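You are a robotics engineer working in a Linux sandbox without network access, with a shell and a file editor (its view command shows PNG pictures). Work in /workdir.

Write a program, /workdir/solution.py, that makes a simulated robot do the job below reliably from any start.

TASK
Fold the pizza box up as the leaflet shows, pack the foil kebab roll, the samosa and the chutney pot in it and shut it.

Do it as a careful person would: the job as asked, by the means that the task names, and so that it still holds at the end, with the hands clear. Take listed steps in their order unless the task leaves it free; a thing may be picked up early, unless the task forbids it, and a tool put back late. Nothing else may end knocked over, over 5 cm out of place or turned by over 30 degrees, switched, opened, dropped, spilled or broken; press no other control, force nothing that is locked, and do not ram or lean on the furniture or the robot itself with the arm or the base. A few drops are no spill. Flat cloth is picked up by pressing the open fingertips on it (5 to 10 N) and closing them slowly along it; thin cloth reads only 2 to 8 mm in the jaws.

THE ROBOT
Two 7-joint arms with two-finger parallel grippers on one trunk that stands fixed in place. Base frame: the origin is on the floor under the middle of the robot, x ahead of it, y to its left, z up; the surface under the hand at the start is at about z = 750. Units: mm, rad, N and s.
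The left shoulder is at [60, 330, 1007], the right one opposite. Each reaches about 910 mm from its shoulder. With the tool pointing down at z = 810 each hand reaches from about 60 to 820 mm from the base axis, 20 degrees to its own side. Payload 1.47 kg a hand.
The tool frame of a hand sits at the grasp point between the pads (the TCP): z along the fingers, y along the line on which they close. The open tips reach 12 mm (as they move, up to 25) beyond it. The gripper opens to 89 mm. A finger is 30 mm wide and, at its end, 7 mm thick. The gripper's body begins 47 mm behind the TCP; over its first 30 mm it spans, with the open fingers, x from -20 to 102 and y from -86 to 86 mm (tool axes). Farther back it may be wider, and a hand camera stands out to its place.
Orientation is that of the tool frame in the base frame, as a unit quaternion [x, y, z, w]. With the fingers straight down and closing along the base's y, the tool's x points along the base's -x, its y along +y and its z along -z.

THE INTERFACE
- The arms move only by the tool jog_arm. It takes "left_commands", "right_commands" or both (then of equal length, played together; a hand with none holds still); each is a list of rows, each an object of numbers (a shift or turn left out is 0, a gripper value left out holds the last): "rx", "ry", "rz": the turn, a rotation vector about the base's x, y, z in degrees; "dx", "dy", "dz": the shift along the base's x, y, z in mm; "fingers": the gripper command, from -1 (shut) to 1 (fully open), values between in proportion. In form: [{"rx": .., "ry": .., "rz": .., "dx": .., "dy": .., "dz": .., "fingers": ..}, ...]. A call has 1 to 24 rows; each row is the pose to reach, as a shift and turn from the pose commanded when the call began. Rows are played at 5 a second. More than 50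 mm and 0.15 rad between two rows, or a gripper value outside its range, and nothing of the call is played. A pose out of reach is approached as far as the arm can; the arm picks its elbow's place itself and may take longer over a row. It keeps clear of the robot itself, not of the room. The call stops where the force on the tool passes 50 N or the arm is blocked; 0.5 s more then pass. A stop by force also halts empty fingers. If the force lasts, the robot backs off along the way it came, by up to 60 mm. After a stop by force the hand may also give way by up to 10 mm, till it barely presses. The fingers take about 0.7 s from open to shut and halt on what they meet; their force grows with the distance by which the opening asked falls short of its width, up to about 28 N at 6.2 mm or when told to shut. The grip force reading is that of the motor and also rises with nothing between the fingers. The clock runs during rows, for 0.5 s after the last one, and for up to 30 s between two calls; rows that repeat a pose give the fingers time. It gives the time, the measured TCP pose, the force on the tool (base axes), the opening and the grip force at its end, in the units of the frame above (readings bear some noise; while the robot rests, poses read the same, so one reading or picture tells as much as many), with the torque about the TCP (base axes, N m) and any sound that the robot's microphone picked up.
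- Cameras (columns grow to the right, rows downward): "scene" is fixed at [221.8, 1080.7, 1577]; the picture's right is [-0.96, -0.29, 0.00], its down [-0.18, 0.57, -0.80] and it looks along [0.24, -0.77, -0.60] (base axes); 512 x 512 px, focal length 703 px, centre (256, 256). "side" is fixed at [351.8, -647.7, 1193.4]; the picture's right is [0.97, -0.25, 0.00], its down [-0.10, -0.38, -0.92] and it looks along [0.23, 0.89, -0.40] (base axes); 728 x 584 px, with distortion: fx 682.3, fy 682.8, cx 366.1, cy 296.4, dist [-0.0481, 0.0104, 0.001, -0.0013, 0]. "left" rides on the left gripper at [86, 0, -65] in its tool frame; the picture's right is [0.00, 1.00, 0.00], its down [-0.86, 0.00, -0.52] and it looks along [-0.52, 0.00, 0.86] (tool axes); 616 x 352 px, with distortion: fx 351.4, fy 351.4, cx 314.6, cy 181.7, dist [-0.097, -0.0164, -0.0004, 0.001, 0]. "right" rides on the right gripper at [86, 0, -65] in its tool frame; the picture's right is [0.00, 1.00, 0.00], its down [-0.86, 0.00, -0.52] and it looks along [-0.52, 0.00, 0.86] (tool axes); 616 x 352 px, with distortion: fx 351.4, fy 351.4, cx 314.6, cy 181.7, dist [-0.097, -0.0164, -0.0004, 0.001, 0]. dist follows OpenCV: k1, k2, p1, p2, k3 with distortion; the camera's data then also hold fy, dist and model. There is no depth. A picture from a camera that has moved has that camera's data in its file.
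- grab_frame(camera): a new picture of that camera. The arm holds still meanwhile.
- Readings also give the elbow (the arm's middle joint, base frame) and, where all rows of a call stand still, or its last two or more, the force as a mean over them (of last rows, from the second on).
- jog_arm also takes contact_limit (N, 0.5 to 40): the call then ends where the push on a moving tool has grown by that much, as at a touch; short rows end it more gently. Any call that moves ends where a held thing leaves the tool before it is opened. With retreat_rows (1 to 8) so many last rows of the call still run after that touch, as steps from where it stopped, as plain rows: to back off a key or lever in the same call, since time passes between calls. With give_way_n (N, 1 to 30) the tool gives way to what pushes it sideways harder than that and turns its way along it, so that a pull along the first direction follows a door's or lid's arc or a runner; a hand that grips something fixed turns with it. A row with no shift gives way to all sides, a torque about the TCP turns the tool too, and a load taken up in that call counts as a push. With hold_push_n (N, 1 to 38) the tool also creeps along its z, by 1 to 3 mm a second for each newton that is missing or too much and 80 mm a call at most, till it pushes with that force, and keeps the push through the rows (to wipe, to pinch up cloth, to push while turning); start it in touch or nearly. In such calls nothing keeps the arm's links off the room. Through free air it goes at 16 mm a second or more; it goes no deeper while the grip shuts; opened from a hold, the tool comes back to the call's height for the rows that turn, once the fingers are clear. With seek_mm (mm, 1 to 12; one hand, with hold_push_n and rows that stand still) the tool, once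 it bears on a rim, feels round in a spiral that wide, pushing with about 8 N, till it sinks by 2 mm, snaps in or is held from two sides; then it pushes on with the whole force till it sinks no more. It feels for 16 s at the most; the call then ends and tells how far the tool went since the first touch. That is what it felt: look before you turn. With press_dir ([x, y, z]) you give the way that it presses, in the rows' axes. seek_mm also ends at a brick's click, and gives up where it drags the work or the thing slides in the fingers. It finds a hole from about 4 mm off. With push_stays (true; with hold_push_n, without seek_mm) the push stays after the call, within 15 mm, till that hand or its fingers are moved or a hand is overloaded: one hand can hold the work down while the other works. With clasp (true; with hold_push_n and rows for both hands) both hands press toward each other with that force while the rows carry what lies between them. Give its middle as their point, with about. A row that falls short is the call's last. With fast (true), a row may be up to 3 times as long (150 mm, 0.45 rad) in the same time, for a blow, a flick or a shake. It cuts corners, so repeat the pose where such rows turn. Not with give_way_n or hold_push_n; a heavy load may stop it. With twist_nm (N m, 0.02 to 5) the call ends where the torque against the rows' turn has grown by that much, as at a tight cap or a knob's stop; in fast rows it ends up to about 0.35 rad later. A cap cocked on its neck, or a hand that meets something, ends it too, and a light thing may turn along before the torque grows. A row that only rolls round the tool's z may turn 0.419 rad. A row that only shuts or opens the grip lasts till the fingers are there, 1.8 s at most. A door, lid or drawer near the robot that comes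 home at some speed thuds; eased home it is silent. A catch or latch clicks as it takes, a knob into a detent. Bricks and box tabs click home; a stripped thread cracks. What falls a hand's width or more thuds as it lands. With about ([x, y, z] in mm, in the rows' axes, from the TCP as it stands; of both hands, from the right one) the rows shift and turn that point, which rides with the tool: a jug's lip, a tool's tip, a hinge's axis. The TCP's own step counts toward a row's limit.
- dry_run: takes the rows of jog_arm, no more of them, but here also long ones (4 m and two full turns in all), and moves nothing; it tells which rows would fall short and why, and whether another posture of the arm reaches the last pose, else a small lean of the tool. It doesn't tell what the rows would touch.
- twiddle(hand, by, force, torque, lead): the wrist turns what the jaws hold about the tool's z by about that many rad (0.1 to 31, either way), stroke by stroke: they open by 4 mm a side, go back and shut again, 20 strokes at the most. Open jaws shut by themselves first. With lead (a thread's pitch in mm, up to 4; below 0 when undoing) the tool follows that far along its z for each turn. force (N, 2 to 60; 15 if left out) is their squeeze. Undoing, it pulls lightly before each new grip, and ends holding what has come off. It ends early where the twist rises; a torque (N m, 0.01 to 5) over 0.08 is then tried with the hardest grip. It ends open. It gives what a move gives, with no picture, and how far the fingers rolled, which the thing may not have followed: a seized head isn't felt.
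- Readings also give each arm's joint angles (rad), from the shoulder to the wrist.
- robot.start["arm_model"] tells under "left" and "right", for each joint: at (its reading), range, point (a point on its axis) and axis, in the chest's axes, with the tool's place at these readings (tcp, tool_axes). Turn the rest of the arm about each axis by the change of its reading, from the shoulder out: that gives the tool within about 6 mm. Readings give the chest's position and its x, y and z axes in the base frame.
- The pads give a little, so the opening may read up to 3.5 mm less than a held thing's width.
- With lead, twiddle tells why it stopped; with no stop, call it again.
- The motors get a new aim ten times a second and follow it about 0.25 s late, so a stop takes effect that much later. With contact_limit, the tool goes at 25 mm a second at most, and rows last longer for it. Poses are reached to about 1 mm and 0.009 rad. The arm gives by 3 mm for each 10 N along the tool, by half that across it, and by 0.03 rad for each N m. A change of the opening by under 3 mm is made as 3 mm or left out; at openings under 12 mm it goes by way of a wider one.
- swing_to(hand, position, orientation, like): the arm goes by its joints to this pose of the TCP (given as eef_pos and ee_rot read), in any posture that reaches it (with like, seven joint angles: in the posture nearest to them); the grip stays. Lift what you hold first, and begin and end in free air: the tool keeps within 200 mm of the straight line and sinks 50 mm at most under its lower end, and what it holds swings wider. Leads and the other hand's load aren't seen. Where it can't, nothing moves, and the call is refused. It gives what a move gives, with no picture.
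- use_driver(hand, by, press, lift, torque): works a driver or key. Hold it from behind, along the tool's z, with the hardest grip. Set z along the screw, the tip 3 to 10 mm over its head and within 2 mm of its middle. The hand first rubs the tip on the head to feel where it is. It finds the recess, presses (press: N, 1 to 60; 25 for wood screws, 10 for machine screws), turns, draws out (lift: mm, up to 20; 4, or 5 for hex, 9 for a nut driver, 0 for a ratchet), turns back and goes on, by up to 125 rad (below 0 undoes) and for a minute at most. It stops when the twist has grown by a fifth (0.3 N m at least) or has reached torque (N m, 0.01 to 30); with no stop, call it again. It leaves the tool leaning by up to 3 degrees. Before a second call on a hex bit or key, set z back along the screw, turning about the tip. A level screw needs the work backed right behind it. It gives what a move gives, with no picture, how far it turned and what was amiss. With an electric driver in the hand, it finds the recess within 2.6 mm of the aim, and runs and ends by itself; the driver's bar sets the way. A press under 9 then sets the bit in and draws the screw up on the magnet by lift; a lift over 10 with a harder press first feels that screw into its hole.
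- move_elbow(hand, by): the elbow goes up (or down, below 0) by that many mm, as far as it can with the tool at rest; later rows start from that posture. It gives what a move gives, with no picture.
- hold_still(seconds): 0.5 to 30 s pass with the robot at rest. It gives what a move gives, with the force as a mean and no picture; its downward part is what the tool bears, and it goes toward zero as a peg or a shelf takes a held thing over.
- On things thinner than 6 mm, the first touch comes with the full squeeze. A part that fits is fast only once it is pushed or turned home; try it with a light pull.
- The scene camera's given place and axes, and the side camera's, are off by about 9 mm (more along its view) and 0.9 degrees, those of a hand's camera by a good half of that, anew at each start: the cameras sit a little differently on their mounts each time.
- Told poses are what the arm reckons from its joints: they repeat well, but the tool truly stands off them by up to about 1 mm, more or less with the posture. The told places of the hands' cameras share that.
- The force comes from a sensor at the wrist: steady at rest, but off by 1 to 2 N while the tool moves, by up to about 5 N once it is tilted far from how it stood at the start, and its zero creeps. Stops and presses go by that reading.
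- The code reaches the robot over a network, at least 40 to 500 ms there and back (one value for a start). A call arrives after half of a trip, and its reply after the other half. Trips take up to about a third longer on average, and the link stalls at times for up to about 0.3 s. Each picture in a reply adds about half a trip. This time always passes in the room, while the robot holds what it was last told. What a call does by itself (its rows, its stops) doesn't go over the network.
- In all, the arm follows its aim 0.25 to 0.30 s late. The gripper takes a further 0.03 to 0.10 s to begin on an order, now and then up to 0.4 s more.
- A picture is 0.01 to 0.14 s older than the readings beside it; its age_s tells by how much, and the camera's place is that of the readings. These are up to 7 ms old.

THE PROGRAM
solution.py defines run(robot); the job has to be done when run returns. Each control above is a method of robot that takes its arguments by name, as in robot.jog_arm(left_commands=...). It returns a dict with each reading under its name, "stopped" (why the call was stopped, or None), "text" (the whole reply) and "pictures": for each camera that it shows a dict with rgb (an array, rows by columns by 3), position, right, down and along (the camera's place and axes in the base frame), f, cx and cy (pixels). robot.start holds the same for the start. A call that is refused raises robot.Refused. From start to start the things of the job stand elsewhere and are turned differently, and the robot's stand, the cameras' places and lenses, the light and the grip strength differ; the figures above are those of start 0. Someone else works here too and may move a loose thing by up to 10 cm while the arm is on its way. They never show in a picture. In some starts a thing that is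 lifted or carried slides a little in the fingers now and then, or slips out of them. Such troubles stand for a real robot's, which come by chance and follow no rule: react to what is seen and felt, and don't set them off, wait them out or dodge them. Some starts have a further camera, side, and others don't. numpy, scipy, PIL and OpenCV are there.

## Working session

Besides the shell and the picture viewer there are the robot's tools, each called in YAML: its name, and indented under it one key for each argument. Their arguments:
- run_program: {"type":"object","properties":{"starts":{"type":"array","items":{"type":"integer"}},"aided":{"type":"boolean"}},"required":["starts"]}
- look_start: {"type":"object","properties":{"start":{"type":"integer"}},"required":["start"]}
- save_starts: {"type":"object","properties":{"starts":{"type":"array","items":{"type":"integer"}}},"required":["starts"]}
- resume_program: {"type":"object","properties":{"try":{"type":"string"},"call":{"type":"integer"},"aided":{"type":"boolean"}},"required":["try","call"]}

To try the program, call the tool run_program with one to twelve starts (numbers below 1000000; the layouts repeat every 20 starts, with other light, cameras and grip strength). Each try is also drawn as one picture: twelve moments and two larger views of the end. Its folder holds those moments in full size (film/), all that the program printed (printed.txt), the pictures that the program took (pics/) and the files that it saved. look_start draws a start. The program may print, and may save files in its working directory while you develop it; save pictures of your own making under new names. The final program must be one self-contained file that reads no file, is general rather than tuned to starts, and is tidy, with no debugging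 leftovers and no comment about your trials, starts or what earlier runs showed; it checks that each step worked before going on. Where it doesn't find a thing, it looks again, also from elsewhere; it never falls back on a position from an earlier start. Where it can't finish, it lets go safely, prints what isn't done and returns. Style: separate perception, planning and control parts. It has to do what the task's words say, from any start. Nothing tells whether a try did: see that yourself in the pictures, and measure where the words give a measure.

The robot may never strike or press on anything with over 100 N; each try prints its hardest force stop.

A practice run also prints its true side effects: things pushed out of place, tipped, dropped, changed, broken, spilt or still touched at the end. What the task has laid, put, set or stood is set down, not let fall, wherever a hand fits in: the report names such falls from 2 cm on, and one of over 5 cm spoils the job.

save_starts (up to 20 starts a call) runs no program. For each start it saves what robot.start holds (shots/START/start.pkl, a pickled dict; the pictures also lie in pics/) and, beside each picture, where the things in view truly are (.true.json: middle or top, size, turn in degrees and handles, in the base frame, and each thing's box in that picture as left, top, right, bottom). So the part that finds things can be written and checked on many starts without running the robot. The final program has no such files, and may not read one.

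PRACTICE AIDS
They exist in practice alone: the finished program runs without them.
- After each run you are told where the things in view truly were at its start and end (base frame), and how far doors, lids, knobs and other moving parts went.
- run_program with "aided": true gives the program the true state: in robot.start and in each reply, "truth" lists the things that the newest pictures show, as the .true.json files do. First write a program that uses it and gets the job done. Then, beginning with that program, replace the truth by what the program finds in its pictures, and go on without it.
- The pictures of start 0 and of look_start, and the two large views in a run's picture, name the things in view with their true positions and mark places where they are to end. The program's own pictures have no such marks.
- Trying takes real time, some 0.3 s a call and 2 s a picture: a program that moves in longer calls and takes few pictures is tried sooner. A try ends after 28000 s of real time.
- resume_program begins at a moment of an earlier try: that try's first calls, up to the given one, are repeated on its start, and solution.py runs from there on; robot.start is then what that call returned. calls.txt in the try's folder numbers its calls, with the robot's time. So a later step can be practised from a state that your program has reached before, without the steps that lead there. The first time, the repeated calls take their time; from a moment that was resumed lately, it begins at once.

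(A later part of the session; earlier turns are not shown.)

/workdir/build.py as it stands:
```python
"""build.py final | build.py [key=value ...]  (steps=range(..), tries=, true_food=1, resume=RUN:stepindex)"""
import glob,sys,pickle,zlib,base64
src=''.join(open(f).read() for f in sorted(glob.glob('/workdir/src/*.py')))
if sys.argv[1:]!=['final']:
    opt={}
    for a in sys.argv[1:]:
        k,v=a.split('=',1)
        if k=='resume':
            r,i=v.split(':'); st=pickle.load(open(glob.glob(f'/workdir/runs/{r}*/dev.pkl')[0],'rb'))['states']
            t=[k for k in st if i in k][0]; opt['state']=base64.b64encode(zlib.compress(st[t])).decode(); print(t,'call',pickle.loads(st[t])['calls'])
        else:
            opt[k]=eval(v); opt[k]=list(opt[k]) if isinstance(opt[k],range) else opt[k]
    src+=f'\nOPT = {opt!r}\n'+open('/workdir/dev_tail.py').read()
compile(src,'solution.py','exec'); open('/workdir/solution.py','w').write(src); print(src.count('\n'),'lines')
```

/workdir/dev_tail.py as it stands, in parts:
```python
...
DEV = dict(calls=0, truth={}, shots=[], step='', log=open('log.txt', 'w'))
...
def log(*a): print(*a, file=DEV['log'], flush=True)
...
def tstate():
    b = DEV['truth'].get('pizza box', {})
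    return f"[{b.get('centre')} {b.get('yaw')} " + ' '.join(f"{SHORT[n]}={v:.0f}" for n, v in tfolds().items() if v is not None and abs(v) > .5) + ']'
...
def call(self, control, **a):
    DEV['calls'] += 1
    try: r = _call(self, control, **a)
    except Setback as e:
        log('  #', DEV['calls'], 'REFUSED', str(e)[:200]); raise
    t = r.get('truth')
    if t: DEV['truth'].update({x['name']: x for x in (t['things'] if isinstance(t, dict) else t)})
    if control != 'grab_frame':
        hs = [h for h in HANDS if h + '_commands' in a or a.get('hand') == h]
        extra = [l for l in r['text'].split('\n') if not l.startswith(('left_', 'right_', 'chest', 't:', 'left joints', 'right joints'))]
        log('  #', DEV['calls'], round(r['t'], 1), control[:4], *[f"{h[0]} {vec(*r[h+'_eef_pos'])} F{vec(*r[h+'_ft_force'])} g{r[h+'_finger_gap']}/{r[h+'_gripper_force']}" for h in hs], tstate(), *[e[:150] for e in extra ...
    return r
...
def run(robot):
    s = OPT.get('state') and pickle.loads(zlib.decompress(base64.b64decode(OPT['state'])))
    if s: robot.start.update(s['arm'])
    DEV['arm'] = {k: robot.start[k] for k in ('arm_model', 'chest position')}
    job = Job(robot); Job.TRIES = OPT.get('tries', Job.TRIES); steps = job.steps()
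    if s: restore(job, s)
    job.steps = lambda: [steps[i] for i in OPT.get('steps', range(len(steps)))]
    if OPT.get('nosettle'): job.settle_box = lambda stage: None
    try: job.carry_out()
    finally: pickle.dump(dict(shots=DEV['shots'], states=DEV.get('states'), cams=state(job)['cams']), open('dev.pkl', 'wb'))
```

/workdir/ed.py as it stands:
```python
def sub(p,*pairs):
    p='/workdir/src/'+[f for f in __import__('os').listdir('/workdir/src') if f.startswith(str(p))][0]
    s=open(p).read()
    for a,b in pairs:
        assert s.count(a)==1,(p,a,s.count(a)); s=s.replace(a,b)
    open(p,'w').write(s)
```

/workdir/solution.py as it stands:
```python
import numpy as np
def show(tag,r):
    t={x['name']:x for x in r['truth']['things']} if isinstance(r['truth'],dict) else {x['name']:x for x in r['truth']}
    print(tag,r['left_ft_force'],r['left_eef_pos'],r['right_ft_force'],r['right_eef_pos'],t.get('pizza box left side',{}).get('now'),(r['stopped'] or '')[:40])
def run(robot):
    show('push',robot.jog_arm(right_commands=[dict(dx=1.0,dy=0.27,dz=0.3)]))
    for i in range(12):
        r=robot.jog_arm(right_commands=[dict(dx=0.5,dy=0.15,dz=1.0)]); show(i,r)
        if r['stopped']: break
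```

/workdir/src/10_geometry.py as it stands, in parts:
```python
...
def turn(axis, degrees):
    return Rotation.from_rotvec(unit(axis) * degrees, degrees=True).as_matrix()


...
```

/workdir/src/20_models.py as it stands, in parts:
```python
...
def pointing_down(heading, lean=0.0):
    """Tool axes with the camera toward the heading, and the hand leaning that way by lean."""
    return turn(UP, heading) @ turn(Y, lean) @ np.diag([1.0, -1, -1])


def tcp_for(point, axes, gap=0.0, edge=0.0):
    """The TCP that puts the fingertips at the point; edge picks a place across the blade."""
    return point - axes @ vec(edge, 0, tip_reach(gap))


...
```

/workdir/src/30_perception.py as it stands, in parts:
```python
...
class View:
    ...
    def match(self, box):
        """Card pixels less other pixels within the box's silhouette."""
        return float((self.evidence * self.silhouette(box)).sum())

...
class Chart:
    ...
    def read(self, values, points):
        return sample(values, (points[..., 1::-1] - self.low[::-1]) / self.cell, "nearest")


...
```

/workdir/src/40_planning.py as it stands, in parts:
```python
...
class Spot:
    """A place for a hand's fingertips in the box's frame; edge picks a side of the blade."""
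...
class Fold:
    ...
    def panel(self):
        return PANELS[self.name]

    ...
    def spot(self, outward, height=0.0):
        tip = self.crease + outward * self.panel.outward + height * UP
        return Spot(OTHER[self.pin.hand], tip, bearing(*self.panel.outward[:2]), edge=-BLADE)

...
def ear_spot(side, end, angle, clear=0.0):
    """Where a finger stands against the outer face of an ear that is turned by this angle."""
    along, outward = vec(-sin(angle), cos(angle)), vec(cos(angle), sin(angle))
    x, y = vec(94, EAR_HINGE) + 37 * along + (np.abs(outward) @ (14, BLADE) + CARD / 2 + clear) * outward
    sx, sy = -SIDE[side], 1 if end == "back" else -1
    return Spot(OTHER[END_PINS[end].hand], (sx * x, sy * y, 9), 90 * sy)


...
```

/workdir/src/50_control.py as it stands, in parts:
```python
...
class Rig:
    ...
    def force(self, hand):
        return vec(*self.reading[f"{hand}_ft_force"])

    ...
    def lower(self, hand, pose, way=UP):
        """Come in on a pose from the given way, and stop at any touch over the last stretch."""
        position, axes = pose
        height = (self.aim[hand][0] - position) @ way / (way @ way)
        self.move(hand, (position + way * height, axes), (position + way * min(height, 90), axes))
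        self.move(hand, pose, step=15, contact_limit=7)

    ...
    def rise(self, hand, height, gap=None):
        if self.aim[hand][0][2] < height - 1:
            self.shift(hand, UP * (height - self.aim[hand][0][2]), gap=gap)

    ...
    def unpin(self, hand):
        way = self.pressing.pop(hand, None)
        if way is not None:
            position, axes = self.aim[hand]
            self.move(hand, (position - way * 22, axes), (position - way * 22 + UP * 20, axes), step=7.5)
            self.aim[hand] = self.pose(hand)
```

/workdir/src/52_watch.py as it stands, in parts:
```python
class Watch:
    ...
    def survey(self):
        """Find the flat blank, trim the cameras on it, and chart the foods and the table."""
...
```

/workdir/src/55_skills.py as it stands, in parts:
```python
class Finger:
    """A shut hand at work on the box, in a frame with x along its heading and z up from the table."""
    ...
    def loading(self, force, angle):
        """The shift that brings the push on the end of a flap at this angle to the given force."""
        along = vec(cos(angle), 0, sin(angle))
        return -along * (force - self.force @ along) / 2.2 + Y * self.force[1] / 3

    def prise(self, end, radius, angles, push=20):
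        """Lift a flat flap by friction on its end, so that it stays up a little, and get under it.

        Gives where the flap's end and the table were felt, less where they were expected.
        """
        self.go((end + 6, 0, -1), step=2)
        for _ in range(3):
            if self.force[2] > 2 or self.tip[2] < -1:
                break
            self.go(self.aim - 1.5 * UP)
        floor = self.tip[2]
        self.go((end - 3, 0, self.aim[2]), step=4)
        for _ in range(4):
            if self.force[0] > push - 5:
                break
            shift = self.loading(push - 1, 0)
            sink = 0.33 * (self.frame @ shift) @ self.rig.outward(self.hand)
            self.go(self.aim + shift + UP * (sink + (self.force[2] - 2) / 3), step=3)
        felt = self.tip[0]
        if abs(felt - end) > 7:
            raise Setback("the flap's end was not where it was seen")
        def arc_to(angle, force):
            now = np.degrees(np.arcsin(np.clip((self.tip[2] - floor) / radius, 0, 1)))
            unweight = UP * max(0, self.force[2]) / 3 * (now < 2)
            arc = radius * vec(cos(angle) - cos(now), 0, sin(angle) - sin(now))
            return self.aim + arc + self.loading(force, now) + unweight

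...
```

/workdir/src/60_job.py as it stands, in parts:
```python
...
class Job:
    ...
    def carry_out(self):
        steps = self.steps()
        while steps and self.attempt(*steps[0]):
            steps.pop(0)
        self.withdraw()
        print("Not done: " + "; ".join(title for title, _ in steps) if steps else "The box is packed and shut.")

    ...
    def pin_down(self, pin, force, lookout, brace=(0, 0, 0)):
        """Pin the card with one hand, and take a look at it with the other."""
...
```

```bash
cd /workdir && python3 - <<'E'
from ed import sub
sub('40',("vec(94, EAR_HINGE) + 37 * along","vec(94, EAR_HINGE) + 34 * along"),("(sx * x, sy * y, 9), 90 * sy)","(sx * x, sy * y, 20), 90 * sy)"))
sub('55',("""        floor = self.tip[2]
        self.go((end - 3, 0, self.aim[2]), step=4)
""","""        floor = self.tip[2]
        self.go(self.aim + UP * max(0, self.force[2] - 1) / 3.3, (end - 3, 0, self.aim[2] + max(0, self.force[2] - 1) / 3.3), step=2)
"""))
s=open('dev_tail.py').read()
s=s.replace("hs = [h for h in HANDS if h + '_commands' in a or a.get('hand') == h]","hs = [h for h in HANDS if h + '_commands' in a or a.get('hand') == h]\n        held = [f\"({h[0]} F{vec(*r[h+'_ft_force'])})\" for h in self.pressing if h not in hs]")
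s=s.replace("for h in hs], tstate(),","for h in hs], *held, tstate(),")
s=s.replace("'left joints', 'right joints'))]","'left joints', 'right joints', 'stops so far'))]")
s=s.replace("    try: job.carry_out()\n","    try: (experiment if OPT.get('exp') else Job.carry_out)(job)\n")
open('dev_tail.py','w').write(s)
s=open('build.py').read()
s=s.replace("compile(src,","    if opt.get('exp'): src+=open(f\"/workdir/{opt['exp']}.py\").read()\ncompile(src,")
open('build.py','w').write(s)
E
cat > e1.py <<'E'
def experiment(job):
    job.watch.survey(); rig=job.rig
    base=Spot.pose; V=dict(roll=0)
    def pose(self,box,gap=0.0):
        if self.edge!=BLADE: return base(self,box,gap)
        axes=turn(box.axes[:,1],V['roll'])@pointing_down(box.yaw+self.heading,self.lean)
        return tcp_for(box.at(self.tip)+UP*7*abs(sin(V['roll'])),axes,gap,self.edge),axes
    Spot.pose=pose
    for rep in range(4):
        for roll,brace in ((0,.15),(7,.15),(0,.33),(7,.33)):
            fold=SIDES[0]; V['roll']=roll
            try:
                job.pin_down(fold.pin,30,fold.spot(59,HOVER),brace*fold.panel.outward)
                c0=DEV['truth']['pizza box']['centre']; f0=rig.force('left')
                finger=Finger(rig,job.box,fold.spot(0)); finger.lower((59,0,6))
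                go=finger.go; fs=[]
                class Done(Exception): pass
                def angles():
                    for a in (7,12,14,9,13,14,9,13,14,4): 
                        yield a; fs.append(round(finger.force[0]))
                    raise Done
                try: finger.prise(53,53,angles())
                except Done: pass
                finger.go(finger.aim+X*8,step=2)
                log('RES',roll,brace,'ok',fs,f0,rig.force('left'),vec(*DEV['truth']['pizza box']['centre'])-c0,tstate())
            except Setback as e: log('RES',roll,brace,'FAIL',fs,str(e)[:50])
            for h in HANDS: rig.unpin(h)
            for h in HANDS: rig.rise(h,rig.CLEAR)
E
python3 build.py exp="'e1'"
```

```text
1851 lines
```

run_program:
  starts: [0,1,14]
  aided: true

```text
start 0: the program ran to its end; ended at 817 s after 367 calls; force stops 12, the hardest at 50 N; side effects: none; picture: runs/057_start0/film.png
truly, at the start (base frame, mm): pizza box middle [503.0, 51.0, 751.0], turned 15.0 degrees; foil kebab roll middle [725.0, 146.0, 764.0], turned -95.0 degrees; pizza box inside top [503.0, 52.0, 753.0], turned 15.0 degrees; samosa middle [682.0, 258.0, 764.0], turned 103.0 degrees; chutney pot middle [718.0, -86.0, 764.0], turned -30.0 degrees; toothpick holder middle [429.0, -161.0, 764.0], turned -46.0 degrees; holder cap middle [405.0, -184.0, 764.0], turned -49.0 degrees; pizza box left front ear middle [421.0, -98.0, 751.0], turned to -0.0 degrees (shut 90.0, open 0.0); pizza box inner wall middle [551.0, -126.0, 751.0], turned to -0.0 degrees (shut 90.0, open 0.0); pizza box wall top middle [543.0, -97.0, 751.0], turned to -0.0 degrees (shut 90.0, open 0.0); pizza box front wall middle [535.0, -68.0, 751.0], turned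 to -0.0 degrees (shut 90.0, open 0.0); curry plate middle [446.0, -317.0, 764.0], turned -50.0 degrees; peach saucer middle [595.0, -195.0, 761.0], turned -90.0 degrees; jug lid middle [632.0, -402.0, 970.0], turned 28.0 degrees; pizza box left side middle [389.0, 20.0, 751.0], turned to 0.0 degrees (shut 90.0, open 0.0); pizza box left lid wing middle [336.0, 259.0, 751.0], turned to 0.0 degrees (shut 90.0, open 0.0)
truly, at the end (base frame, mm): pizza box middle [585.0, 102.0, 751.0], turned 27.0 degrees; foil kebab roll middle [747.0, 158.0, 764.0], turned -72.0 degrees; pizza box inside top [584.0, 103.0, 753.0], turned 27.0 degrees; samosa middle [688.0, 262.0, 765.0], turned 94.0 degrees; chutney pot middle [736.0, -87.0, 764.0], turned -43.0 degrees; pizza box left side middle [479.0, 48.0, 752.0], turned to 0.4 degrees (shut 90.0, open 0.0); pizza box right side middle [690.0, 155.0, 752.0], turned to 0.6 degrees (shut 90.0, open 0.0); pizza box back wall middle [529.0, 212.0, 752.0], turned to 0.0 degrees (shut 90.0, open 0.0); pizza box left front ear middle [535.0, -61.0, 752.0], turned to -0.0 degrees (shut 90.0, open 0.0); pizza box front wall middle [640.0, -8.0, 752.0], turned to 0.3 degrees (shut 90.0, open 0.0); pizza box left back ear middle [424.0, 158.0, 752.0], turned to 0.1 degrees (shut 90.0, open 0.0); pizza box wall top middle [654.0, -35.0, 752.0], turned to -0.2 degrees (shut 90.0, open 0.0); pizza box right back ear middle [635.0, 264.0, 752.0], turned to 0.5 degrees (shut 90.0, open 0.0); pizza box right front ear middle [745.0, 46.0, 752.0], turned to 1.0 degrees (shut 90.0, open 0.0); toothpick holder middle [429.0, -161.0, 764.0], turned -46.0 degrees; pizza box inner wall middle [667.0, -61.0, 752.0], turned to -0.1 degrees (shut 90.0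, open 0.0)
truly, parts that move: pizza box left front ear turns from 90 (shut) to 0 (open) degrees: -0 at the start, -0 to 0.1 on the way, -0 at the end; pizza box inner wall turns from 90 (shut) to 0 (open) degrees: -0 at the start, -0.1 to -0 on the way, -0.1 at the end; pizza box wall top turns from 90 (shut) to 0 (open) degrees: -0 at the start, -0.2 to -0 on the way, -0.2 at the end; pizza box front wall turns from 90 (shut) to 0 (open) degrees: -0 at the start, -0 to 0.6 on the way, 0.3 at the end; pizza box left side turns from 90 (shut) to 0 (open) degrees: 0 at the start, 0 to 14.6 on the way, 0.4 at the end; pizza box left lid wing turns from 90 (shut) to 0 (open) degrees: 0 at the start, 0 to 0 on the way, 0 at the end; pizza box left back ear turns from 90 (shut) to 0 (open) degrees: 0 at the start, 0 to 0.1 on the way, 0.1 at the end; pizza box lid turns from 90 (shut) to 0 (open) degrees: 0 at the start, -0.1 to 0 on the way, -0 at the end

start 1: the program ran to its end; ended at 835 s after 461 calls; force stops 2, the hardest at 50 N; side effects: none; picture: runs/057_start1/film.png
truly, at the start (base frame, mm): pizza box middle [376.0, 47.0, 751.0], turned 10.0 degrees; foil kebab roll middle [610.0, -5.0, 764.0], turned -96.0 degrees; pizza box inside top [376.0, 48.0, 753.0], turned 10.0 degrees; samosa middle [550.0, 303.0, 764.0], turned 11.0 degrees; chutney pot middle [626.0, -111.0, 764.0], turned -73.0 degrees; pizza box right lid wing middle [438.0, 307.0, 751.0], turned to 0.0 degrees (shut 90.0, open 0.0); pizza box right back ear middle [470.0, 189.0, 751.0], turned to 0.0 degrees (shut 90.0, open 0.0); pizza box wall top middle [403.0, -104.0, 751.0], turned to -0.0 degrees (shut 90.0, open 0.0); pizza box front wall middle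 [398.0, -74.0, 751.0], turned to -0.0 degrees (shut 90.0, open 0.0); pizza box inner wall middle [409.0, -133.0, 751.0], turned to -0.0 degrees (shut 90.0, open 0.0); pizza box lid middle [332.0, 284.0, 751.0], turned to 0.0 degrees (shut 90.0, open 0.0); pizza box right front ear middle [514.0, -53.0, 751.0], turned to -0.0 degrees (shut 90.0, open 0.0); tumbler middle [580.0, 445.0, 796.0], turned -90.0 degrees; pizza box back wall middle [354.0, 168.0, 751.0], turned to 0.0 degrees (shut 90.0, open 0.0); pizza box right side middle [492.0, 68.0, 751.0], turned to 0.0 degrees (shut 90.0, open 0.0); peach saucer middle [495.0, -245.0, 761.0], turned -90.0 degrees
truly, at the end (base frame, mm): pizza box middle [511.0, 102.0, 751.0], turned 19.0 degrees; foil kebab roll middle [708.0, 21.0, 764.0], turned -88.0 degrees; pizza box inside top [510.0, 104.0, 753.0], turned 19.0 degrees; samosa middle [578.0, 313.0, 764.0], turned 20.0 degrees; chutney pot middle [626.0, -111.0, 764.0], turned -73.0 degrees; pizza box left side middle [400.0, 63.0, 755.0], turned to 6.6 degrees (shut 90.0, open 0.0); pizza box right side middle [622.0, 141.0, 752.0], turned to 0.5 degrees (shut 90.0, open 0.0); pizza box left front ear middle [440.0, -53.0, 754.0], turned to -0.1 degrees (shut 90.0, open 0.0); pizza box back wall middle [470.0, 218.0, 751.0], turned to -0.0 degrees (shut 90.0, open 0.0); pizza box front wall middle [552.0, -14.0, 752.0], turned to 0.1 degrees (shut 90.0, open 0.0); pizza box left back ear middle [359.0, 179.0, 754.0], turned to -0.1 degrees (shut 90.0, open 0.0); pizza box right back ear middle [582.0, 257.0, 752.0], turned to -0.0 degrees (shut 90.0, open 0.0); pizza box wall top middle [562.0, -42.0, 752.0], turned to -0.1 degrees (shut 90.0, open 0.0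); pizza box right front ear middle [663.0, 25.0, 752.0], turned to 0.1 degrees (shut 90.0, open 0.0); pizza box inner wall middle [571.0, -70.0, 752.0], turned to -0.0 degrees (shut 90.0, open 0.0); pizza box lid middle [431.0, 330.0, 751.0], turned to 0.0 degrees (shut 90.0, open 0.0)
truly, parts that move: pizza box right lid wing turns from 90 (shut) to 0 (open) degrees: 0 at the start, 0 to 0.3 on the way, 0.3 at the end; pizza box right back ear turns from 90 (shut) to 0 (open) degrees: 0 at the start, 0 to 0.4 on the way, -0 at the end; pizza box wall top turns from 90 (shut) to 0 (open) degrees: -0 at the start, -0.1 to -0 on the way, -0.1 at the end; pizza box front wall turns from 90 (shut) to 0 (open) degrees: -0 at the start, -0 to 0.4 on the way, 0.1 at the end; pizza box inner wall turns from 90 (shut) to 0 (open) degrees: -0 at the start, -0 to -0 on the way, -0 at the end; pizza box lid turns from 90 (shut) to 0 (open) degrees: 0 at the start, -0.1 to 0.1 on the way, 0 at the end; pizza box right front ear turns from 90 (shut) to 0 (open) degrees: -0 at the start, -0 to 1.4 on the way, 0.1 at the end; pizza box back wall turns from 90 (shut) to 0 (open) degrees: 0 at the start, -0.1 to 0.1 on the way, -0 at the end

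start 14: the program ran to its end; ended at 807 s after 447 calls; force stops 3, the hardest at 50 N; side effects: none; picture: runs/057_start14/film.png
truly, at the start (base frame, mm): pizza box middle [439.0, -134.0, 751.0], turned 19.0 degrees; foil kebab roll middle [678.0, -57.0, 764.0], turned -90.0 degrees; pizza box inside top [438.0, -133.0, 753.0], turned 19.0 degrees; samosa middle [635.0, 132.0, 764.0], turned 44.0 degrees; chutney pot middle [671.0, -293.0, 764.0], turned 99.0 degrees; pizza box right back ear middle [511.0, 20.0, 751.0], turned to 0.0 degrees (shut 90.0, open 0.0); pizza box right lid wing middle [461.0, 132.0, 751.0], turned to 0.0 degrees (shut 90.0, open 0.0); pizza box back wall middle [399.0, -18.0, 751.0], turned to -0.0 degrees (shut 90.0, open 0.0); pizza box lid middle [360.0, 94.0, 751.0], turned to 0.0 degrees (shut 90.0, open 0.0); pizza box right side middle [551.0, -96.0, 751.0], turned to -0.0 degrees (shut 90.0, open 0.0); pizza box lid flap middle [323.0, 201.0, 751.0], turned to 0.0 degrees (shut 90.0, open 0.0); pizza box left lid wing middle [257.0, 62.0, 751.0], turned to 0.0 degrees (shut 90.0, open 0.0); pizza box left back ear middle [287.0, -57.0, 751.0], turned to 0.0 degrees (shut 90.0, open 0.0); pizza box left front ear middle [367.0, -288.0, 751.0], turned to -0.0 degrees (shut 90.0, open 0.0); toothpick holder middle [379.0, -361.0, 764.0], turned -46.0 degrees; pizza box front wall middle [479.0, -251.0, 751.0], turned to -0.0 degrees (shut 90.0, open 0.0)
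truly, at the end (base frame, mm): pizza box middle [531.0, -70.0, 752.0], turned 27.0 degrees; foil kebab roll middle [701.0, -39.0, 764.0], turned -68.0 degrees; pizza box inside top [530.0, -68.0, 753.0], turned 27.0 degrees; samosa middle [635.0, 132.0, 764.0], turned 44.0 degrees; chutney pot middle [671.0, -293.0, 764.0], turned 99.0 degrees; pizza box left side middle [425.0, -123.0, 752.0], turned to 1.1 degrees (shut 90.0, open 0.0); pizza box right side middle [636.0, -17.0, 752.0], turned to 0.9 degrees (shut 90.0, open 0.0); pizza box back wall middle [475.0, 41.0, 752.0], turned to -0.1 degrees (shut 90.0, open 0.0); pizza box left front ear middle [480.0, -232.0, 752.0], turned to -0.0 degrees (shut 90.0, open 0.0); pizza box front wall middle [586.0, -180.0, 752.0], turned to 0.2 degrees (shut 90.0, open 0.0); pizza box left back ear middle [370.0, -13.0, 752.0], turned to 0.0 degrees (shut 90.0, open 0.0); pizza box wall top middle [599.0, -207.0, 752.0], turned to -0.2 degrees (shut 90.0, open 0.0); pizza box right back ear middle [581.0, 93.0, 752.0], turned to 0.5 degrees (shut 90.0, open 0.0); pizza box right front ear middle [691.0, -126.0, 752.0], turned to 0.7 degrees (shut 90.0, open 0.0); pizza box inner wall middle [612.0, -233.0, 752.0], turned to -0.1 degrees (shut 90.0, open 0.0); toothpick holder middle [379.0, -361.0, 764.0], turned -46.0 degrees
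truly, parts that move: pizza box right back ear turns from 90 (shut) to 0 (open) degrees: 0 at the start, 0 to 0.6 on the way, 0.5 at the end; pizza box right lid wing turns from 90 (shut) to 0 (open) degrees: 0 at the start, 0 to 0.4 on the way, 0.4 at the end; pizza box back wall turns from 90 (shut) to 0 (open) degrees: -0 at the start, -0.1 to 0.1 on the way, -0.1 at the end; pizza box lid turns from 90 (shut) to 0 (open) degrees: 0 at the start, -0.1 to 0 on the way, -0 at the end; pizza box right side turns from 90 (shut) to 0 (open) degrees: -0 at the start, -0 to 0.9 on the way, 0.9 at the end; pizza box lid flap turns from 90 (shut) to 0 (open) degrees: 0 at the start, 0 to 0 on the way, -0 at the end; pizza box left lid wing turns from 90 (shut) to 0 (open) degrees: 0 at the start, 0 to 0 on the way, -0 at the end; pizza box left back ear turns from 90 (shut) to 0 (open) degrees: 0 at the start, 0 to 0.2 on the way, 0 at the end
```

```bash
cd /workdir && for s in 0 1 14; do grep RES runs/057_start$s/log.txt | sort -s -k2,3| cut -c1-170; done
```

```text
RES 0 0.15 ok [16, 18, 18, 19, 19, 19, 19, 19, 19, 21] [ 4.3 -2.9 27.2] [ 9.1  0.3 25. ] [6. 3. 0.] [[509.0, 54.0, 751.0] 16.0 ls=5]
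RES 0 0.15 FAIL [14] stopped in row 2 (left hand): the force on the too
RES 0 0.15 FAIL [16, 17] stopped in row 1 (left hand): the force on the too
RES 0 0.15 FAIL [17, 17, 19, 19, 19] stopped in row 1 (left hand): the force on the too
RES 0 0.33 FAIL [17] stopped in row 2 (left hand): the force on the too
RES 0 0.33 FAIL [15] stopped in row 3 (left hand): the force on the too
RES 0 0.33 ok [17, 19, 18, 20, 20, 20, 20, 18, 20, 20] [10.1 -1.7 22.9] [11.2  0.7 22.4] [3. 3. 0.] [[559.0, 83.0, 751.0] 23.0 ls=6]
RES 0 0.33 FAIL [] stopped in row 3 (left hand): the force on the too
RES 7 0.15 FAIL [15] stopped in row 2 (left hand): the force on the too
RES 7 0.15 FAIL [16, 18] stopped in row 1 (left hand): the force on the too
RES 7 0.15 ok [18, 18, 17, 20, 19, 20, 19, 20, 20, 19] [ 5.2 -1.8 27.3] [ 9.7  0.3 25.1] [4. 3. 0.] [[552.0, 79.0, 751.0] 22.0 ls=7]
RES 7 0.15 FAIL [14, 16, 16, 19] stopped in row 2 (left hand): the force on the too
RES 7 0.33 FAIL [16] stopped in row 2 (left hand): the force on the too
RES 7 0.33 ok [15, 17, 19, 19, 20, 20, 21, 19, 20, 19] [ 9.4 -2.6 22.7] [10.8  0.8 21.9] [3. 3. 0.] [[540.0, 73.0, 751.0] 21.0 ls=7]
RES 7 0.33 FAIL [16, 18] stopped in row 2 (left hand): the force on the too
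RES 7 0.33 FAIL [18, 18, 19] stopped in row 2 (left hand): the force on the too
RES 0 0.15 ok [16, 18, 18, 19, 20, 20, 20, 20, 20, 20] [ 2.7 -1.9 26.2] [ 9.2  0.6 25.9] [5. 1. 0.] [[381.0, 48.0, 751.0] 11.0 ls=6]
RES 0 0.15 ok [15, 16, 17, 19, 19, 18, 18, 20, 19, 20] [ 2.7 -2.3 27.8] [ 7.9  1.2 25.9] [9. 4. 0.] [[419.0, 62.0, 751.0] 15.0 ls=6 rfe=1]
RES 0 0.15 ok [15, 16, 17, 18, 19, 19, 20, 20, 19, 21] [ 2.5 -3.1 27.7] [ 9.9 -0.1 24. ] [7. 4. 0.] [[451.0, 76.0, 751.0] 18.0 ls=7 rs=1 rfe=1]
RES 0 0.15 ok [14, 18, 19, 20, 19, 19, 20, 20, 21, 21] [ 2.7 -1.8 27.6] [ 7.9 -0.4 25.5] [3. 2. 0.] [[483.0, 91.0, 751.0] 20.0 ls=8 rs=1 rfe=1]
RES 0 0.33 ok [17, 19, 19, 19, 19, 20, 20, 20, 19, 20] [ 5.4 -0.9 24.5] [ 9.7  0.4 24.1] [4. 2. 0.] [[399.0, 55.0, 751.0] 13.0 ls=7]
RES 0 0.33 FAIL [17] stopped in row 3 (left hand): the force on the too
RES 0 0.33 ok [18, 19, 18, 19, 19, 19, 21, 19, 20, 20] [ 6.8 -2.1 24.6] [ 9.6  0.2 23.2] [4. 2. 0.] [[469.0, 83.0, 751.0] 19.0 ls=8 rs=1 rfe=1]
RES 0 0.33 ok [17, 19, 19, 21, 19, 20, 20, 19, 21, 21] [ 8.3 -2.6 24.4] [10.   0.  22.3] [1. 2. 0.] [[499.0, 99.0, 751.0] 20.0 ls=11 rs=1]
RES 7 0.15 ok [14, 17, 18, 18, 18, 19, 20, 19, 20, 20] [ 1.7 -4.  28.7] [ 9.2  0.7 25.2] [7. 3. 0.] [[391.0, 52.0, 751.0] 12.0 ls=6]
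RES 7 0.15 ok [16, 17, 18, 19, 19, 20, 19, 20, 20, 20] [ 2.3 -2.1 28.6] [ 8.9  1.  25.3] [7. 3. 0.] [[429.0, 66.0, 751.0] 16.0 ls=8 rfe=1]
RES 7 0.15 ok [16, 17, 18, 19, 20, 20, 20, 20, 20, 19] [ 1.9 -2.  29.8] [ 9.2  0.9 24.1] [6. 3. 0.] [[461.0, 80.0, 751.0] 19.0 ls=7 rs=1 rfe=1]
RES 7 0.15 ok [16, 17, 18, 20, 19, 20, 20, 20, 19, 20] [ 3.7 -2.5 26.5] [ 9.   0.2 23.3] [4. 3. 0.] [[493.0, 96.0, 751.0] 20.0 ls=8 rs=1 rfe=1]
RES 7 0.33 ok [16, 17, 18, 18, 20, 20, 19, 20, 20, 21] [ 7.1 -2.7 24.8] [ 9.4  0.9 23.8] [4. 2. 0.] [[406.0, 58.0, 751.0] 14.0 ls=6]
RES 7 0.33 ok [17, 17, 19, 20, 20, 20, 20, 19, 20, 20] [ 7.5 -2.4 24.2] [ 9.5  1.  23.3] [4. 2. 0.] [[440.0, 71.0, 751.0] 17.0 ls=6 rfe=1]
RES 7 0.33 FAIL [17, 17, 19, 19, 19] stopped in row 1 (left hand): the force on the too
RES 7 0.33 ok [16, 18, 20, 20, 19, 20, 20, 20, 20, 21] [ 8.8 -1.9 23.3] [10.1 -0.3 22.8] [1. 1. 0.] [[506.0, 101.0, 751.0] 20.0 ls=12 rs=1]
RES 0 0.15 ok [16, 17, 18, 19, 19, 19, 17, 20, 21, 19] [ 3.1 -1.7 28.2] [ 8.   1.4 26.9] [6. 3. 0.] [[445.0, -131.0, 751.0] 20.0 ls=5]
RES 0 0.15 ok [17, 17, 18, 19, 19, 20, 19, 21, 19, 21] [ 4.1 -1.4 27.3] [ 8.6  0.6 25.6] [6. 4. 0.] [[469.0, -116.0, 751.0] 22.0 ls=6]
RES 0 0.15 ok [17, 18, 18, 16, 19, 20, 19, 20, 20, 21] [ 5.8 -2.  26.4] [ 8.5  2.  25.4] [6. 4. 0.] [[490.0, -101.0, 751.0] 25.0 ls=6 rbe=1]
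RES 0 0.15 ok [18, 19, 19, 20, 18, 20, 20, 20, 20, 20] [ 4.7 -0.4 26.8] [ 8.6  1.2 25.8] [4. 3. 0.] [[510.0, -86.0, 751.0] 27.0 ls=7 rfe=1 rbe=1]
RES 0 0.33 FAIL [15, 18] stopped in row 1 (left hand): the force on the too
RES 0 0.33 ok [18, 19, 18, 20, 19, 21, 21, 19, 21, 20] [ 9.2 -1.1 22.5] [10.9  1.2 22.8] [3. 3. 0.] [[478.0, -109.0, 751.0] 24.0 ls=6]
RES 0 0.33 ok [16, 19, 18, 19, 19, 18, 21, 19, 19, 20] [ 8.7 -0.9 24.1] [ 8.5  2.8 24.3] [4. 3. 0.] [[499.0, -94.0, 751.0] 26.0 ls=6 rs=1 rfe=1 rbe=1]
RES 0 0.33 ok [18, 19, 19, 21, 19, 20, 20, 21, 20, 21] [ 9.8 -2.1 21.7] [ 9.8  0.7 23.6] [2. 2. 0.] [[519.0, -77.0, 751.0] 27.0 ls=8 rs=1 rfe=1]
RES 7 0.15 ok [17, 17, 19, 19, 19, 19, 19, 20, 20, 20] [ 4.7 -2.2 26.7] [ 8.2  1.6 26.4] [6. 4. 0.] [[453.0, -126.0, 751.0] 21.0 ls=8]
RES 7 0.15 FAIL [15, 17] stopped in row 1 (left hand): the force on the too
RES 7 0.15 FAIL [] stopped in row 3 (left hand): the force on the too
RES 7 0.15 ok [16, 18, 19, 19, 19, 20, 19, 20, 20, 20] [ 5.1 -3.  26.9] [ 8.6  0.  25.7] [4. 3. 0.] [[516.0, -82.0, 751.0] 27.0 ls=8 rfe=1]
RES 7 0.33 ok [18, 19, 19, 20, 20, 20, 19, 20, 21, 19] [ 7.5 -0.8 24.5] [10.5  0.7 23.6] [3. 3. 0.] [[462.0, -120.0, 751.0] 22.0 ls=6]
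RES 7 0.33 ok [17, 18, 17, 19, 20, 20, 20, 20, 20, 20] [ 8.  -1.6 23.4] [ 9.3  1.9 23.7] [3. 3. 0.] [[482.0, -106.0, 751.0] 24.0 ls=7]
RES 7 0.33 ok [19, 18, 19, 20, 19, 21, 21, 19, 21, 19] [ 7.6 -0.6 24.2] [ 9.   1.9 24.2] [3. 3. 0.] [[504.0, -90.0, 751.0] 26.0 ls=7 rs=1 rfe=1 rbe=1]
RES 7 0.33 ok [16, 18, 19, 19, 19, 21, 19, 20, 20, 21] [ 9.2 -1.4 23. ] [11.   0.6 22.3] [2. 3. 0.] [[526.0, -72.0, 751.0] 27.0 ls=7 rs=1 rfe=1]
```

```bash
cd /workdir
python3 - <<'E'
import re
for s in (0,1,14):
    L=open(f'/workdir/runs/057_start{s}/log.txt').read().split('\n'); cur=[]
    for l in L:
        m=re.match(r'\s+# (\d+) ([\d.]+) jog_ r \[([^\]]+)\] F\[([^\]]+)\].*?\(l F\[([^\]]+)\]\)',l)
        if m: cur.append(([float(v) for v in m[3].split()],[float(v) for v in m[4].split()],(re.findall(r'ls=(\d+)',l) or ['0'])[0]))
        if l.startswith('RES'):
            low=[c for c in cur if c[0][2]<777 and c[1][0]<-9][:4]; up=[c for c in cur if 777<c[0][2]<800 and c[1][0]<-8][:3]
            print(s,l.split()[3],'load',[(c[0][2],c[1][2]) for c in low[-1:]],'arc',[(c[0][2],c[2],c[1][0],c[1][2]) for c in up]); cur=[]
E
```

```text
0 ok load [(774.7, 4.1)] arc [(780.0, '6', -15.5, -0.8), (784.6, '10', -17.4, -0.5), (787.0, '13', -17.7, -0.6)]
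0 FAIL load [(774.5, 6.4)] arc [(779.5, '6', -14.1, -1.2)]
0 FAIL load [(774.6, 2.5)] arc [(779.4, '5', -17.0, -0.7)]
0 FAIL load [(774.7, 4.0)] arc [(779.0, '5', -15.2, -1.0)]
0 FAIL load [(774.7, 7.1)] arc [(780.1, '6', -14.4, -1.3)]
0 FAIL load [(774.7, 5.0)] arc [(780.0, '6', -15.4, -0.9), (784.6, '11', -16.9, -1.1)]
0 FAIL load [(774.8, 7.0)] arc [(778.7, '4', -14.2, -1.0)]
0 ok load [(774.7, 4.7)] arc [(778.7, '4', -14.1, -1.0), (784.6, '11', -15.8, -1.2), (786.7, '13', -18.2, -0.2)]
0 FAIL load [(774.7, 4.8)] arc [(780.0, '6', -15.2, -0.8), (785.1, '11', -16.0, -1.1)]
0 ok load [(775.0, 5.1)] arc [(779.7, '5', -16.5, -0.8), (784.8, '11', -16.5, -0.8), (786.9, '13', -15.7, -0.8)]
0 ok load [(774.7, 3.4)] arc [(779.4, '6', -15.4, -0.8), (784.5, '11', -16.9, -0.6), (787.6, '15', -16.3, -0.7)]
0 FAIL load [(774.5, 5.6)] arc [(779.1, '6', -14.0, -0.6), (783.9, '11', -16.2, -1.0)]
0 FAIL load [(774.8, 2.5)] arc [(779.7, '5', -14.8, -0.8), (785.5, '12', -14.5, -0.6), (786.4, '13', -16.9, -0.1)]
0 FAIL load [(774.6, 5.2)] arc [(779.4, '5', -12.0, -1.1), (784.8, '11', -14.2, -0.8), (786.8, '12', -14.0, -0.2)]
0 FAIL load [(774.6, 3.9)] arc []
0 FAIL load [(774.7, 4.1)] arc [(778.5, '5', -15.1, -0.5), (785.3, '13', -15.9, -0.3), (786.4, '14', -16.4, -0.6)]
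1 ok load [(775.4, 0.3)] arc [(780.6, '10', -17.5, -0.9), (783.6, '13', -18.1, -0.8), (778.8, '8', -19.2, -0.2)]
1 ok load [(775.9, 0.4)] arc [(777.9, '7', -14.3, -1.3), (781.0, '11', -16.5, -1.0), (783.3, '13', -17.6, -1.0)]
1 ok load [(774.5, 5.6)] arc [(780.0, '7', -16.4, -1.0), (784.3, '11', -18.7, 0.0), (786.7, '14', -18.3, -0.8)]
1 ok load [(774.6, 6.1)] arc [(780.0, '6', -16.5, -0.8), (784.4, '11', -16.6, -0.8), (787.0, '14', -17.0, -0.1)]
1 ok load [(774.6, 2.8)] arc [(780.1, '7', -15.3, -1.5), (784.6, '11', -15.9, -1.2), (786.5, '13', -16.7, 0.0)]
1 ok load [(774.5, 2.5)] arc [(779.7, '6', -15.4, -1.0), (785.0, '12', -16.6, -0.6), (786.7, '14', -17.5, -1.1)]
1 FAIL load [(774.5, 4.1)] arc [(778.4, '5', -16.3, -1.0)]
1 ok load [(774.7, 2.4)] arc [(779.4, '5', -16.6, -0.3), (785.4, '11', -16.8, -0.2), (785.7, '12', -18.0, -0.6)]
1 ok load [(774.7, 5.2)] arc [(779.1, '5', -14.8, -0.9), (785.2, '12', -15.3, -1.1), (786.1, '13', -15.9, -1.1)]
1 ok load [(774.6, 0.9)] arc [(780.5, '6', -15.6, -0.8), (784.0, '10', -16.3, -1.0), (786.7, '13', -16.5, -0.1)]
1 ok load [(774.6, 3.2)] arc [(779.2, '6', -17.2, -0.5), (785.0, '12', -17.4, 0.1), (787.0, '14', -17.1, -0.3)]
1 FAIL load [(774.6, 3.5)] arc [(779.9, '6', -16.0, -1.2), (785.0, '12', -15.9, -1.3), (786.7, '13', -17.7, -0.5)]
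1 ok load [(774.4, 7.7)] arc [(780.2, '6', -13.4, -0.8), (783.9, '10', -16.4, -0.4), (786.5, '13', -17.8, -0.2)]
1 ok load [(774.7, 4.0)] arc [(779.4, '7', -15.4, -0.6), (784.2, '12', -15.8, -0.9), (787.0, '15', -17.2, -0.7)]
1 ok load [(774.5, 2.6)] arc [(779.7, '9', -15.9, -0.7), (785.0, '15', -17.0, -0.1), (787.4, '18', -17.3, -0.2)]
1 ok load [(774.4, 3.5)] arc [(779.8, '11', -14.7, -0.4), (784.0, '16', -17.0, 0.4), (787.7, '20', -18.1, 1.1)]
14 ok load [(774.7, 4.5)] arc [(779.9, '6', -15.7, -1.1), (782.8, '9', -16.5, -0.8), (786.0, '12', -17.2, -1.2)]
14 ok load [(774.8, 0.2)] arc [(780.0, '6', -16.4, -0.3), (784.6, '11', -16.0, -1.4), (786.7, '14', -17.7, -1.3)]
14 FAIL load [(774.6, 4.8)] arc [(781.2, '7', -14.5, -1.5), (784.7, '11', -17.4, -1.1)]
14 ok load [(774.9, 2.0)] arc [(779.8, '5', -17.4, -1.2), (784.5, '11', -17.7, -1.1), (787.7, '14', -18.0, -1.4)]
14 ok load [(774.5, 2.2)] arc [(780.1, '6', -15.8, -1.1), (785.0, '12', -16.7, -1.5), (787.5, '14', -16.3, -0.9)]
14 FAIL load [(774.8, 2.6)] arc [(780.6, '7', -14.4, -1.7), (784.4, '11', -16.3, -1.7)]
14 ok load [(774.7, 1.7)] arc [(780.2, '6', -17.5, -1.1), (785.6, '12', -17.7, -1.1), (786.9, '13', -16.7, -1.1)]
14 ok load [(774.6, 2.6)] arc [(779.4, '6', -15.7, -1.3), (784.8, '11', -16.9, -1.6), (787.5, '14', -15.7, -1.9)]
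14 ok load [(774.8, 0.9)] arc [(779.5, '5', -15.9, -0.8), (784.4, '10', -16.9, -1.1), (787.8, '14', -16.8, -1.3)]
14 FAIL load [(774.7, 1.5)] arc []
14 ok load [(774.5, 3.4)] arc [(780.2, '6', -15.7, -1.0), (784.5, '11', -17.2, -1.0), (787.4, '14', -16.4, -1.1)]
14 ok load [(775.0, -0.5)] arc [(779.4, '6', -17.5, -0.8), (785.6, '12', -16.9, -0.7), (787.0, '14', -16.9, -0.9)]
14 ok load [(774.9, -0.4)] arc [(780.2, '6', -16.7, -0.8), (785.0, '11', -17.6, -0.5), (786.8, '14', -17.3, -1.1)]
14 ok load [(774.5, 4.4)] arc [(781.0, '7', -14.9, -1.4), (785.2, '11', -17.0, -1.3), (787.2, '14', -17.4, -1.2)]
14 ok load [(774.9, -0.1)] arc [(779.7, '6', -16.5, -1.1), (785.0, '12', -17.8, -1.1), (786.7, '14', -17.6, -0.9)]
14 ok load [(775.0, 5.1)] arc [(781.5, '8', -15.4, -1.7), (784.4, '12', -16.8, -1.3), (786.5, '14', -18.1, -0.7)]
```

```bash
cd /workdir && python3 - <<'E'
from ed import sub
sub('55',("""        self.go(self.aim + UP * max(0, self.force[2] - 1) / 3.3, (end - 3, 0, self.aim[2] + max(0, self.force[2] - 1) / 3.3), step=2)
        for _ in range(4):
            if self.force[0] > push - 5:
                break
            shift = self.loading(push - 1, 0)
""","""        light = self.aim + UP * max(0, self.force[2] - 1) / 3.3
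        self.go(light, (end - 3, 0, light[2]), step=2)
        for _ in range(4):
            if self.force[0] > 14:
                break
            shift = self.loading(18, 0)
"""),
("def prise(self, end, radius, angles, push=20):","def prise(self, end, radius, angles, push=22):"),
("""        for angle in angles:
            self.go(arc_to(angle, push), step=3.5)
            if self.force[0] < 4:
""","""        self.go(arc_to(5, push), step=3.5)
        for _ in range(5):
            if not 4 < self.force[0] < push - 1:
                break
            self.go(self.aim + 1.5 * self.loading(push + 1, 5), step=2)
        for angle in angles:
            self.go(arc_to(angle, push), step=3.5)
            if self.force[0] < 4:
"""))
E
cat > e1.py <<'E'
def experiment(job):
    job.watch.survey(); rig=job.rig
    for rep in range(5):
        for force,brace in ((35,.3),(38,.2)):
            fold=SIDES[0]; fs=[]
            try:
                job.pin_down(fold.pin,force,fold.spot(59,HOVER),brace*fold.panel.outward)
                c0=DEV['truth']['pizza box']['centre']; f0=rig.force('left')
                finger=Finger(rig,job.box,fold.spot(0)); finger.lower((59,0,6))
                class Done(Exception): pass
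                def angles():
                    for a in (12,15,4): 
                        fs.append(round(finger.force[0])); yield a
                    raise Done
                try: finger.prise(53,53,angles())
                except Done: pass
                finger.go(finger.aim+X*8,step=2)
                log('RES',force,brace,'ok',fs,f0,rig.force('left'),vec(*DEV['truth']['pizza box']['centre'])-c0,tstate())
            except Setback as e: log('RES',force,brace,'FAIL',fs,str(e)[:50])
            for h in HANDS: rig.unpin(h)
            for h in HANDS: rig.rise(h,rig.CLEAR)
E
python3 build.py exp="'e1'"
```

```text
1850 lines
```

run_program:
  starts: [0,14]
  aided: true

```text
start 0: the program ran to its end; ended at 554 s after 255 calls; force stops 1, the hardest at 50 N; side effects: none; picture: runs/058_start0/film.png
truly, at the start (base frame, mm): pizza box middle [503.0, 51.0, 751.0], turned 15.0 degrees; foil kebab roll middle [725.0, 146.0, 764.0], turned -95.0 degrees; pizza box inside top [503.0, 52.0, 753.0], turned 15.0 degrees; samosa middle [682.0, 258.0, 764.0], turned 103.0 degrees; chutney pot middle [718.0, -86.0, 764.0], turned -30.0 degrees; toothpick holder middle [429.0, -161.0, 764.0], turned -46.0 degrees; holder cap middle [405.0, -184.0, 764.0], turned -49.0 degrees; pizza box left front ear middle [421.0, -98.0, 751.0], turned to -0.0 degrees (shut 90.0, open 0.0); pizza box inner wall middle [551.0, -126.0, 751.0], turned to -0.0 degrees (shut 90.0, open 0.0); pizza box wall top middle [543.0, -97.0, 751.0], turned to -0.0 degrees (shut 90.0, open 0.0); pizza box front wall middle [535.0, -68.0, 751.0], turned to -0.0 degrees (shut 90.0, open 0.0); curry plate middle [446.0, -317.0, 764.0], turned -50.0 degrees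; peach saucer middle [595.0, -195.0, 761.0], turned -90.0 degrees; jug lid middle [632.0, -402.0, 970.0], turned 28.0 degrees; pizza box left side middle [389.0, 20.0, 751.0], turned to 0.0 degrees (shut 90.0, open 0.0); pizza box left lid wing middle [336.0, 259.0, 751.0], turned to 0.0 degrees (shut 90.0, open 0.0)
truly, at the end (base frame, mm): pizza box middle [574.0, 86.0, 751.0], turned 24.0 degrees; foil kebab roll middle [738.0, 152.0, 764.0], turned -83.0 degrees; pizza box inside top [573.0, 88.0, 753.0], turned 24.0 degrees; samosa middle [682.0, 258.0, 764.0], turned 103.0 degrees; chutney pot middle [747.0, -84.0, 764.0], turned -48.0 degrees; pizza box left side middle [466.0, 38.0, 756.0], turned to 10.6 degrees (shut 90.0, open 0.0); pizza box right side middle [681.0, 135.0, 752.0], turned to 0.5 degrees (shut 90.0, open 0.0); pizza box left front ear middle [516.0, -73.0, 756.0], turned to -0.1 degrees (shut 90.0, open 0.0); pizza box back wall middle [523.0, 199.0, 751.0], turned to 0.0 degrees (shut 90.0, open 0.0); pizza box front wall middle [624.0, -26.0, 752.0], turned to 0.0 degrees (shut 90.0, open 0.0); pizza box left back ear middle [416.0, 150.0, 756.0], turned to 0.0 degrees (shut 90.0, open 0.0); pizza box wall top middle [636.0, -53.0, 752.0], turned to 0.0 degrees (shut 90.0, open 0.0); toothpick holder middle [429.0, -161.0, 764.0], turned -46.0 degrees; pizza box right back ear middle [631.0, 246.0, 752.0], turned to 0.3 degrees (shut 90.0, open 0.0); pizza box right front ear middle [731.0, 23.0, 752.0], turned to 0.2 degrees (shut 90.0, open 0.0); pizza box inner wall middle [648.0, -80.0, 752.0], turned to 0.0 degrees (shut 90.0, open 0.0)
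truly, parts that move: pizza box left front ear turns from 90 (shut) to 0 (open) degrees: -0 at the start, -0.1 to -0 on the way, -0.1 at the end; pizza box inner wall turns from 90 (shut) to 0 (open) degrees: -0 at the start, -0 to -0 on the way, 0 at the end; pizza box wall top turns from 90 (shut) to 0 (open) degrees: -0 at the start, -0.1 to -0 on the way, 0 at the end; pizza box front wall turns from 90 (shut) to 0 (open) degrees: -0 at the start, -0 to 0.4 on the way, 0 at the end; pizza box left side turns from 90 (shut) to 0 (open) degrees: 0 at the start, 0 to 25.1 on the way, 10.6 at the end; pizza box left lid wing turns from 90 (shut) to 0 (open) degrees: 0 at the start, 0 to 0 on the way, 0 at the end; pizza box left back ear turns from 90 (shut) to 0 (open) degrees: 0 at the start, 0 to 0.1 on the way, 0 at the end; pizza box lid turns from 90 (shut) to 0 (open) degrees: 0 at the start, -0.1 to 0 on the way, -0.1 at the end

start 14: the program ran to its end; ended at 464 s after 235 calls; force stops 2, the hardest at 50 N; side effects: none; picture: runs/058_start14/film.png
truly, at the start (base frame, mm): pizza box middle [439.0, -134.0, 751.0], turned 19.0 degrees; foil kebab roll middle [678.0, -57.0, 764.0], turned -90.0 degrees; pizza box inside top [438.0, -133.0, 753.0], turned 19.0 degrees; samosa middle [635.0, 132.0, 764.0], turned 44.0 degrees; chutney pot middle [671.0, -293.0, 764.0], turned 99.0 degrees; pizza box right back ear middle [511.0, 20.0, 751.0], turned to 0.0 degrees (shut 90.0, open 0.0); pizza box right lid wing middle [461.0, 132.0, 751.0], turned to 0.0 degrees (shut 90.0, open 0.0); pizza box back wall middle [399.0, -18.0, 751.0], turned to -0.0 degrees (shut 90.0, open 0.0); pizza box lid middle [360.0, 94.0,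 751.0], turned to 0.0 degrees (shut 90.0, open 0.0); pizza box right side middle [551.0, -96.0, 751.0], turned to -0.0 degrees (shut 90.0, open 0.0); pizza box lid flap middle [323.0, 201.0, 751.0], turned to 0.0 degrees (shut 90.0, open 0.0); pizza box left lid wing middle [257.0, 62.0, 751.0], turned to 0.0 degrees (shut 90.0, open 0.0); pizza box left back ear middle [287.0, -57.0, 751.0], turned to 0.0 degrees (shut 90.0, open 0.0); pizza box left front ear middle [367.0, -288.0, 751.0], turned to -0.0 degrees (shut 90.0, open 0.0); toothpick holder middle [379.0, -361.0, 764.0], turned -46.0 degrees; pizza box front wall middle [479.0, -251.0, 751.0], turned to -0.0 degrees (shut 90.0, open 0.0)
truly, at the end (base frame, mm): pizza box middle [481.0, -101.0, 752.0], turned 23.0 degrees; foil kebab roll middle [678.0, -57.0, 764.0], turned -90.0 degrees; pizza box inside top [480.0, -99.0, 753.0], turned 23.0 degrees; samosa middle [635.0, 132.0, 764.0], turned 44.0 degrees; chutney pot middle [671.0, -293.0, 764.0], turned 99.0 degrees; pizza box left side middle [372.0, -146.0, 755.0], turned to 7.4 degrees (shut 90.0, open 0.0); pizza box right side middle [590.0, -55.0, 752.0], turned to 0.6 degrees (shut 90.0, open 0.0); pizza box back wall middle [433.0, 13.0, 752.0], turned to -0.0 degrees (shut 90.0, open 0.0); pizza box left front ear middle [419.0, -259.0, 755.0], turned to 0.1 degrees (shut 90.0, open 0.0); pizza box left back ear middle [325.0, -33.0, 755.0], turned to 0.7 degrees (shut 90.0, open 0.0); pizza box front wall middle [528.0, -214.0, 752.0], turned to 0.1 degrees (shut 90.0, open 0.0); pizza box right back ear middle [542.0, 58.0, 752.0], turned to 0.5 degrees (shut 90.0, open 0.0); pizza box wall top middle [540.0, -242.0, 752.0], turned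 to -0.1 degrees (shut 90.0, open 0.0); pizza box right front ear middle [637.0, -168.0, 752.0], turned to 0.4 degrees (shut 90.0, open 0.0); toothpick holder middle [379.0, -361.0, 764.0], turned -46.0 degrees; pizza box inner wall middle [551.0, -269.0, 752.0], turned to -0.0 degrees (shut 90.0, open 0.0)
truly, parts that move: pizza box right back ear turns from 90 (shut) to 0 (open) degrees: 0 at the start, 0 to 0.5 on the way, 0.5 at the end; pizza box right lid wing turns from 90 (shut) to 0 (open) degrees: 0 at the start, 0 to 0.2 on the way, 0.2 at the end; pizza box back wall turns from 90 (shut) to 0 (open) degrees: -0 at the start, -0 to 0.1 on the way, -0 at the end; pizza box lid turns from 90 (shut) to 0 (open) degrees: 0 at the start, -0.1 to 0 on the way, -0.1 at the end; pizza box right side turns from 90 (shut) to 0 (open) degrees: -0 at the start, -0 to 0.6 on the way, 0.6 at the end; pizza box lid flap turns from 90 (shut) to 0 (open) degrees: 0 at the start, 0 to 0 on the way, 0 at the end; pizza box left lid wing turns from 90 (shut) to 0 (open) degrees: 0 at the start, 0 to 0 on the way, -0 at the end; pizza box left back ear turns from 90 (shut) to 0 (open) degrees: 0 at the start, 0 to 1.1 on the way, 0.7 at the end
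```

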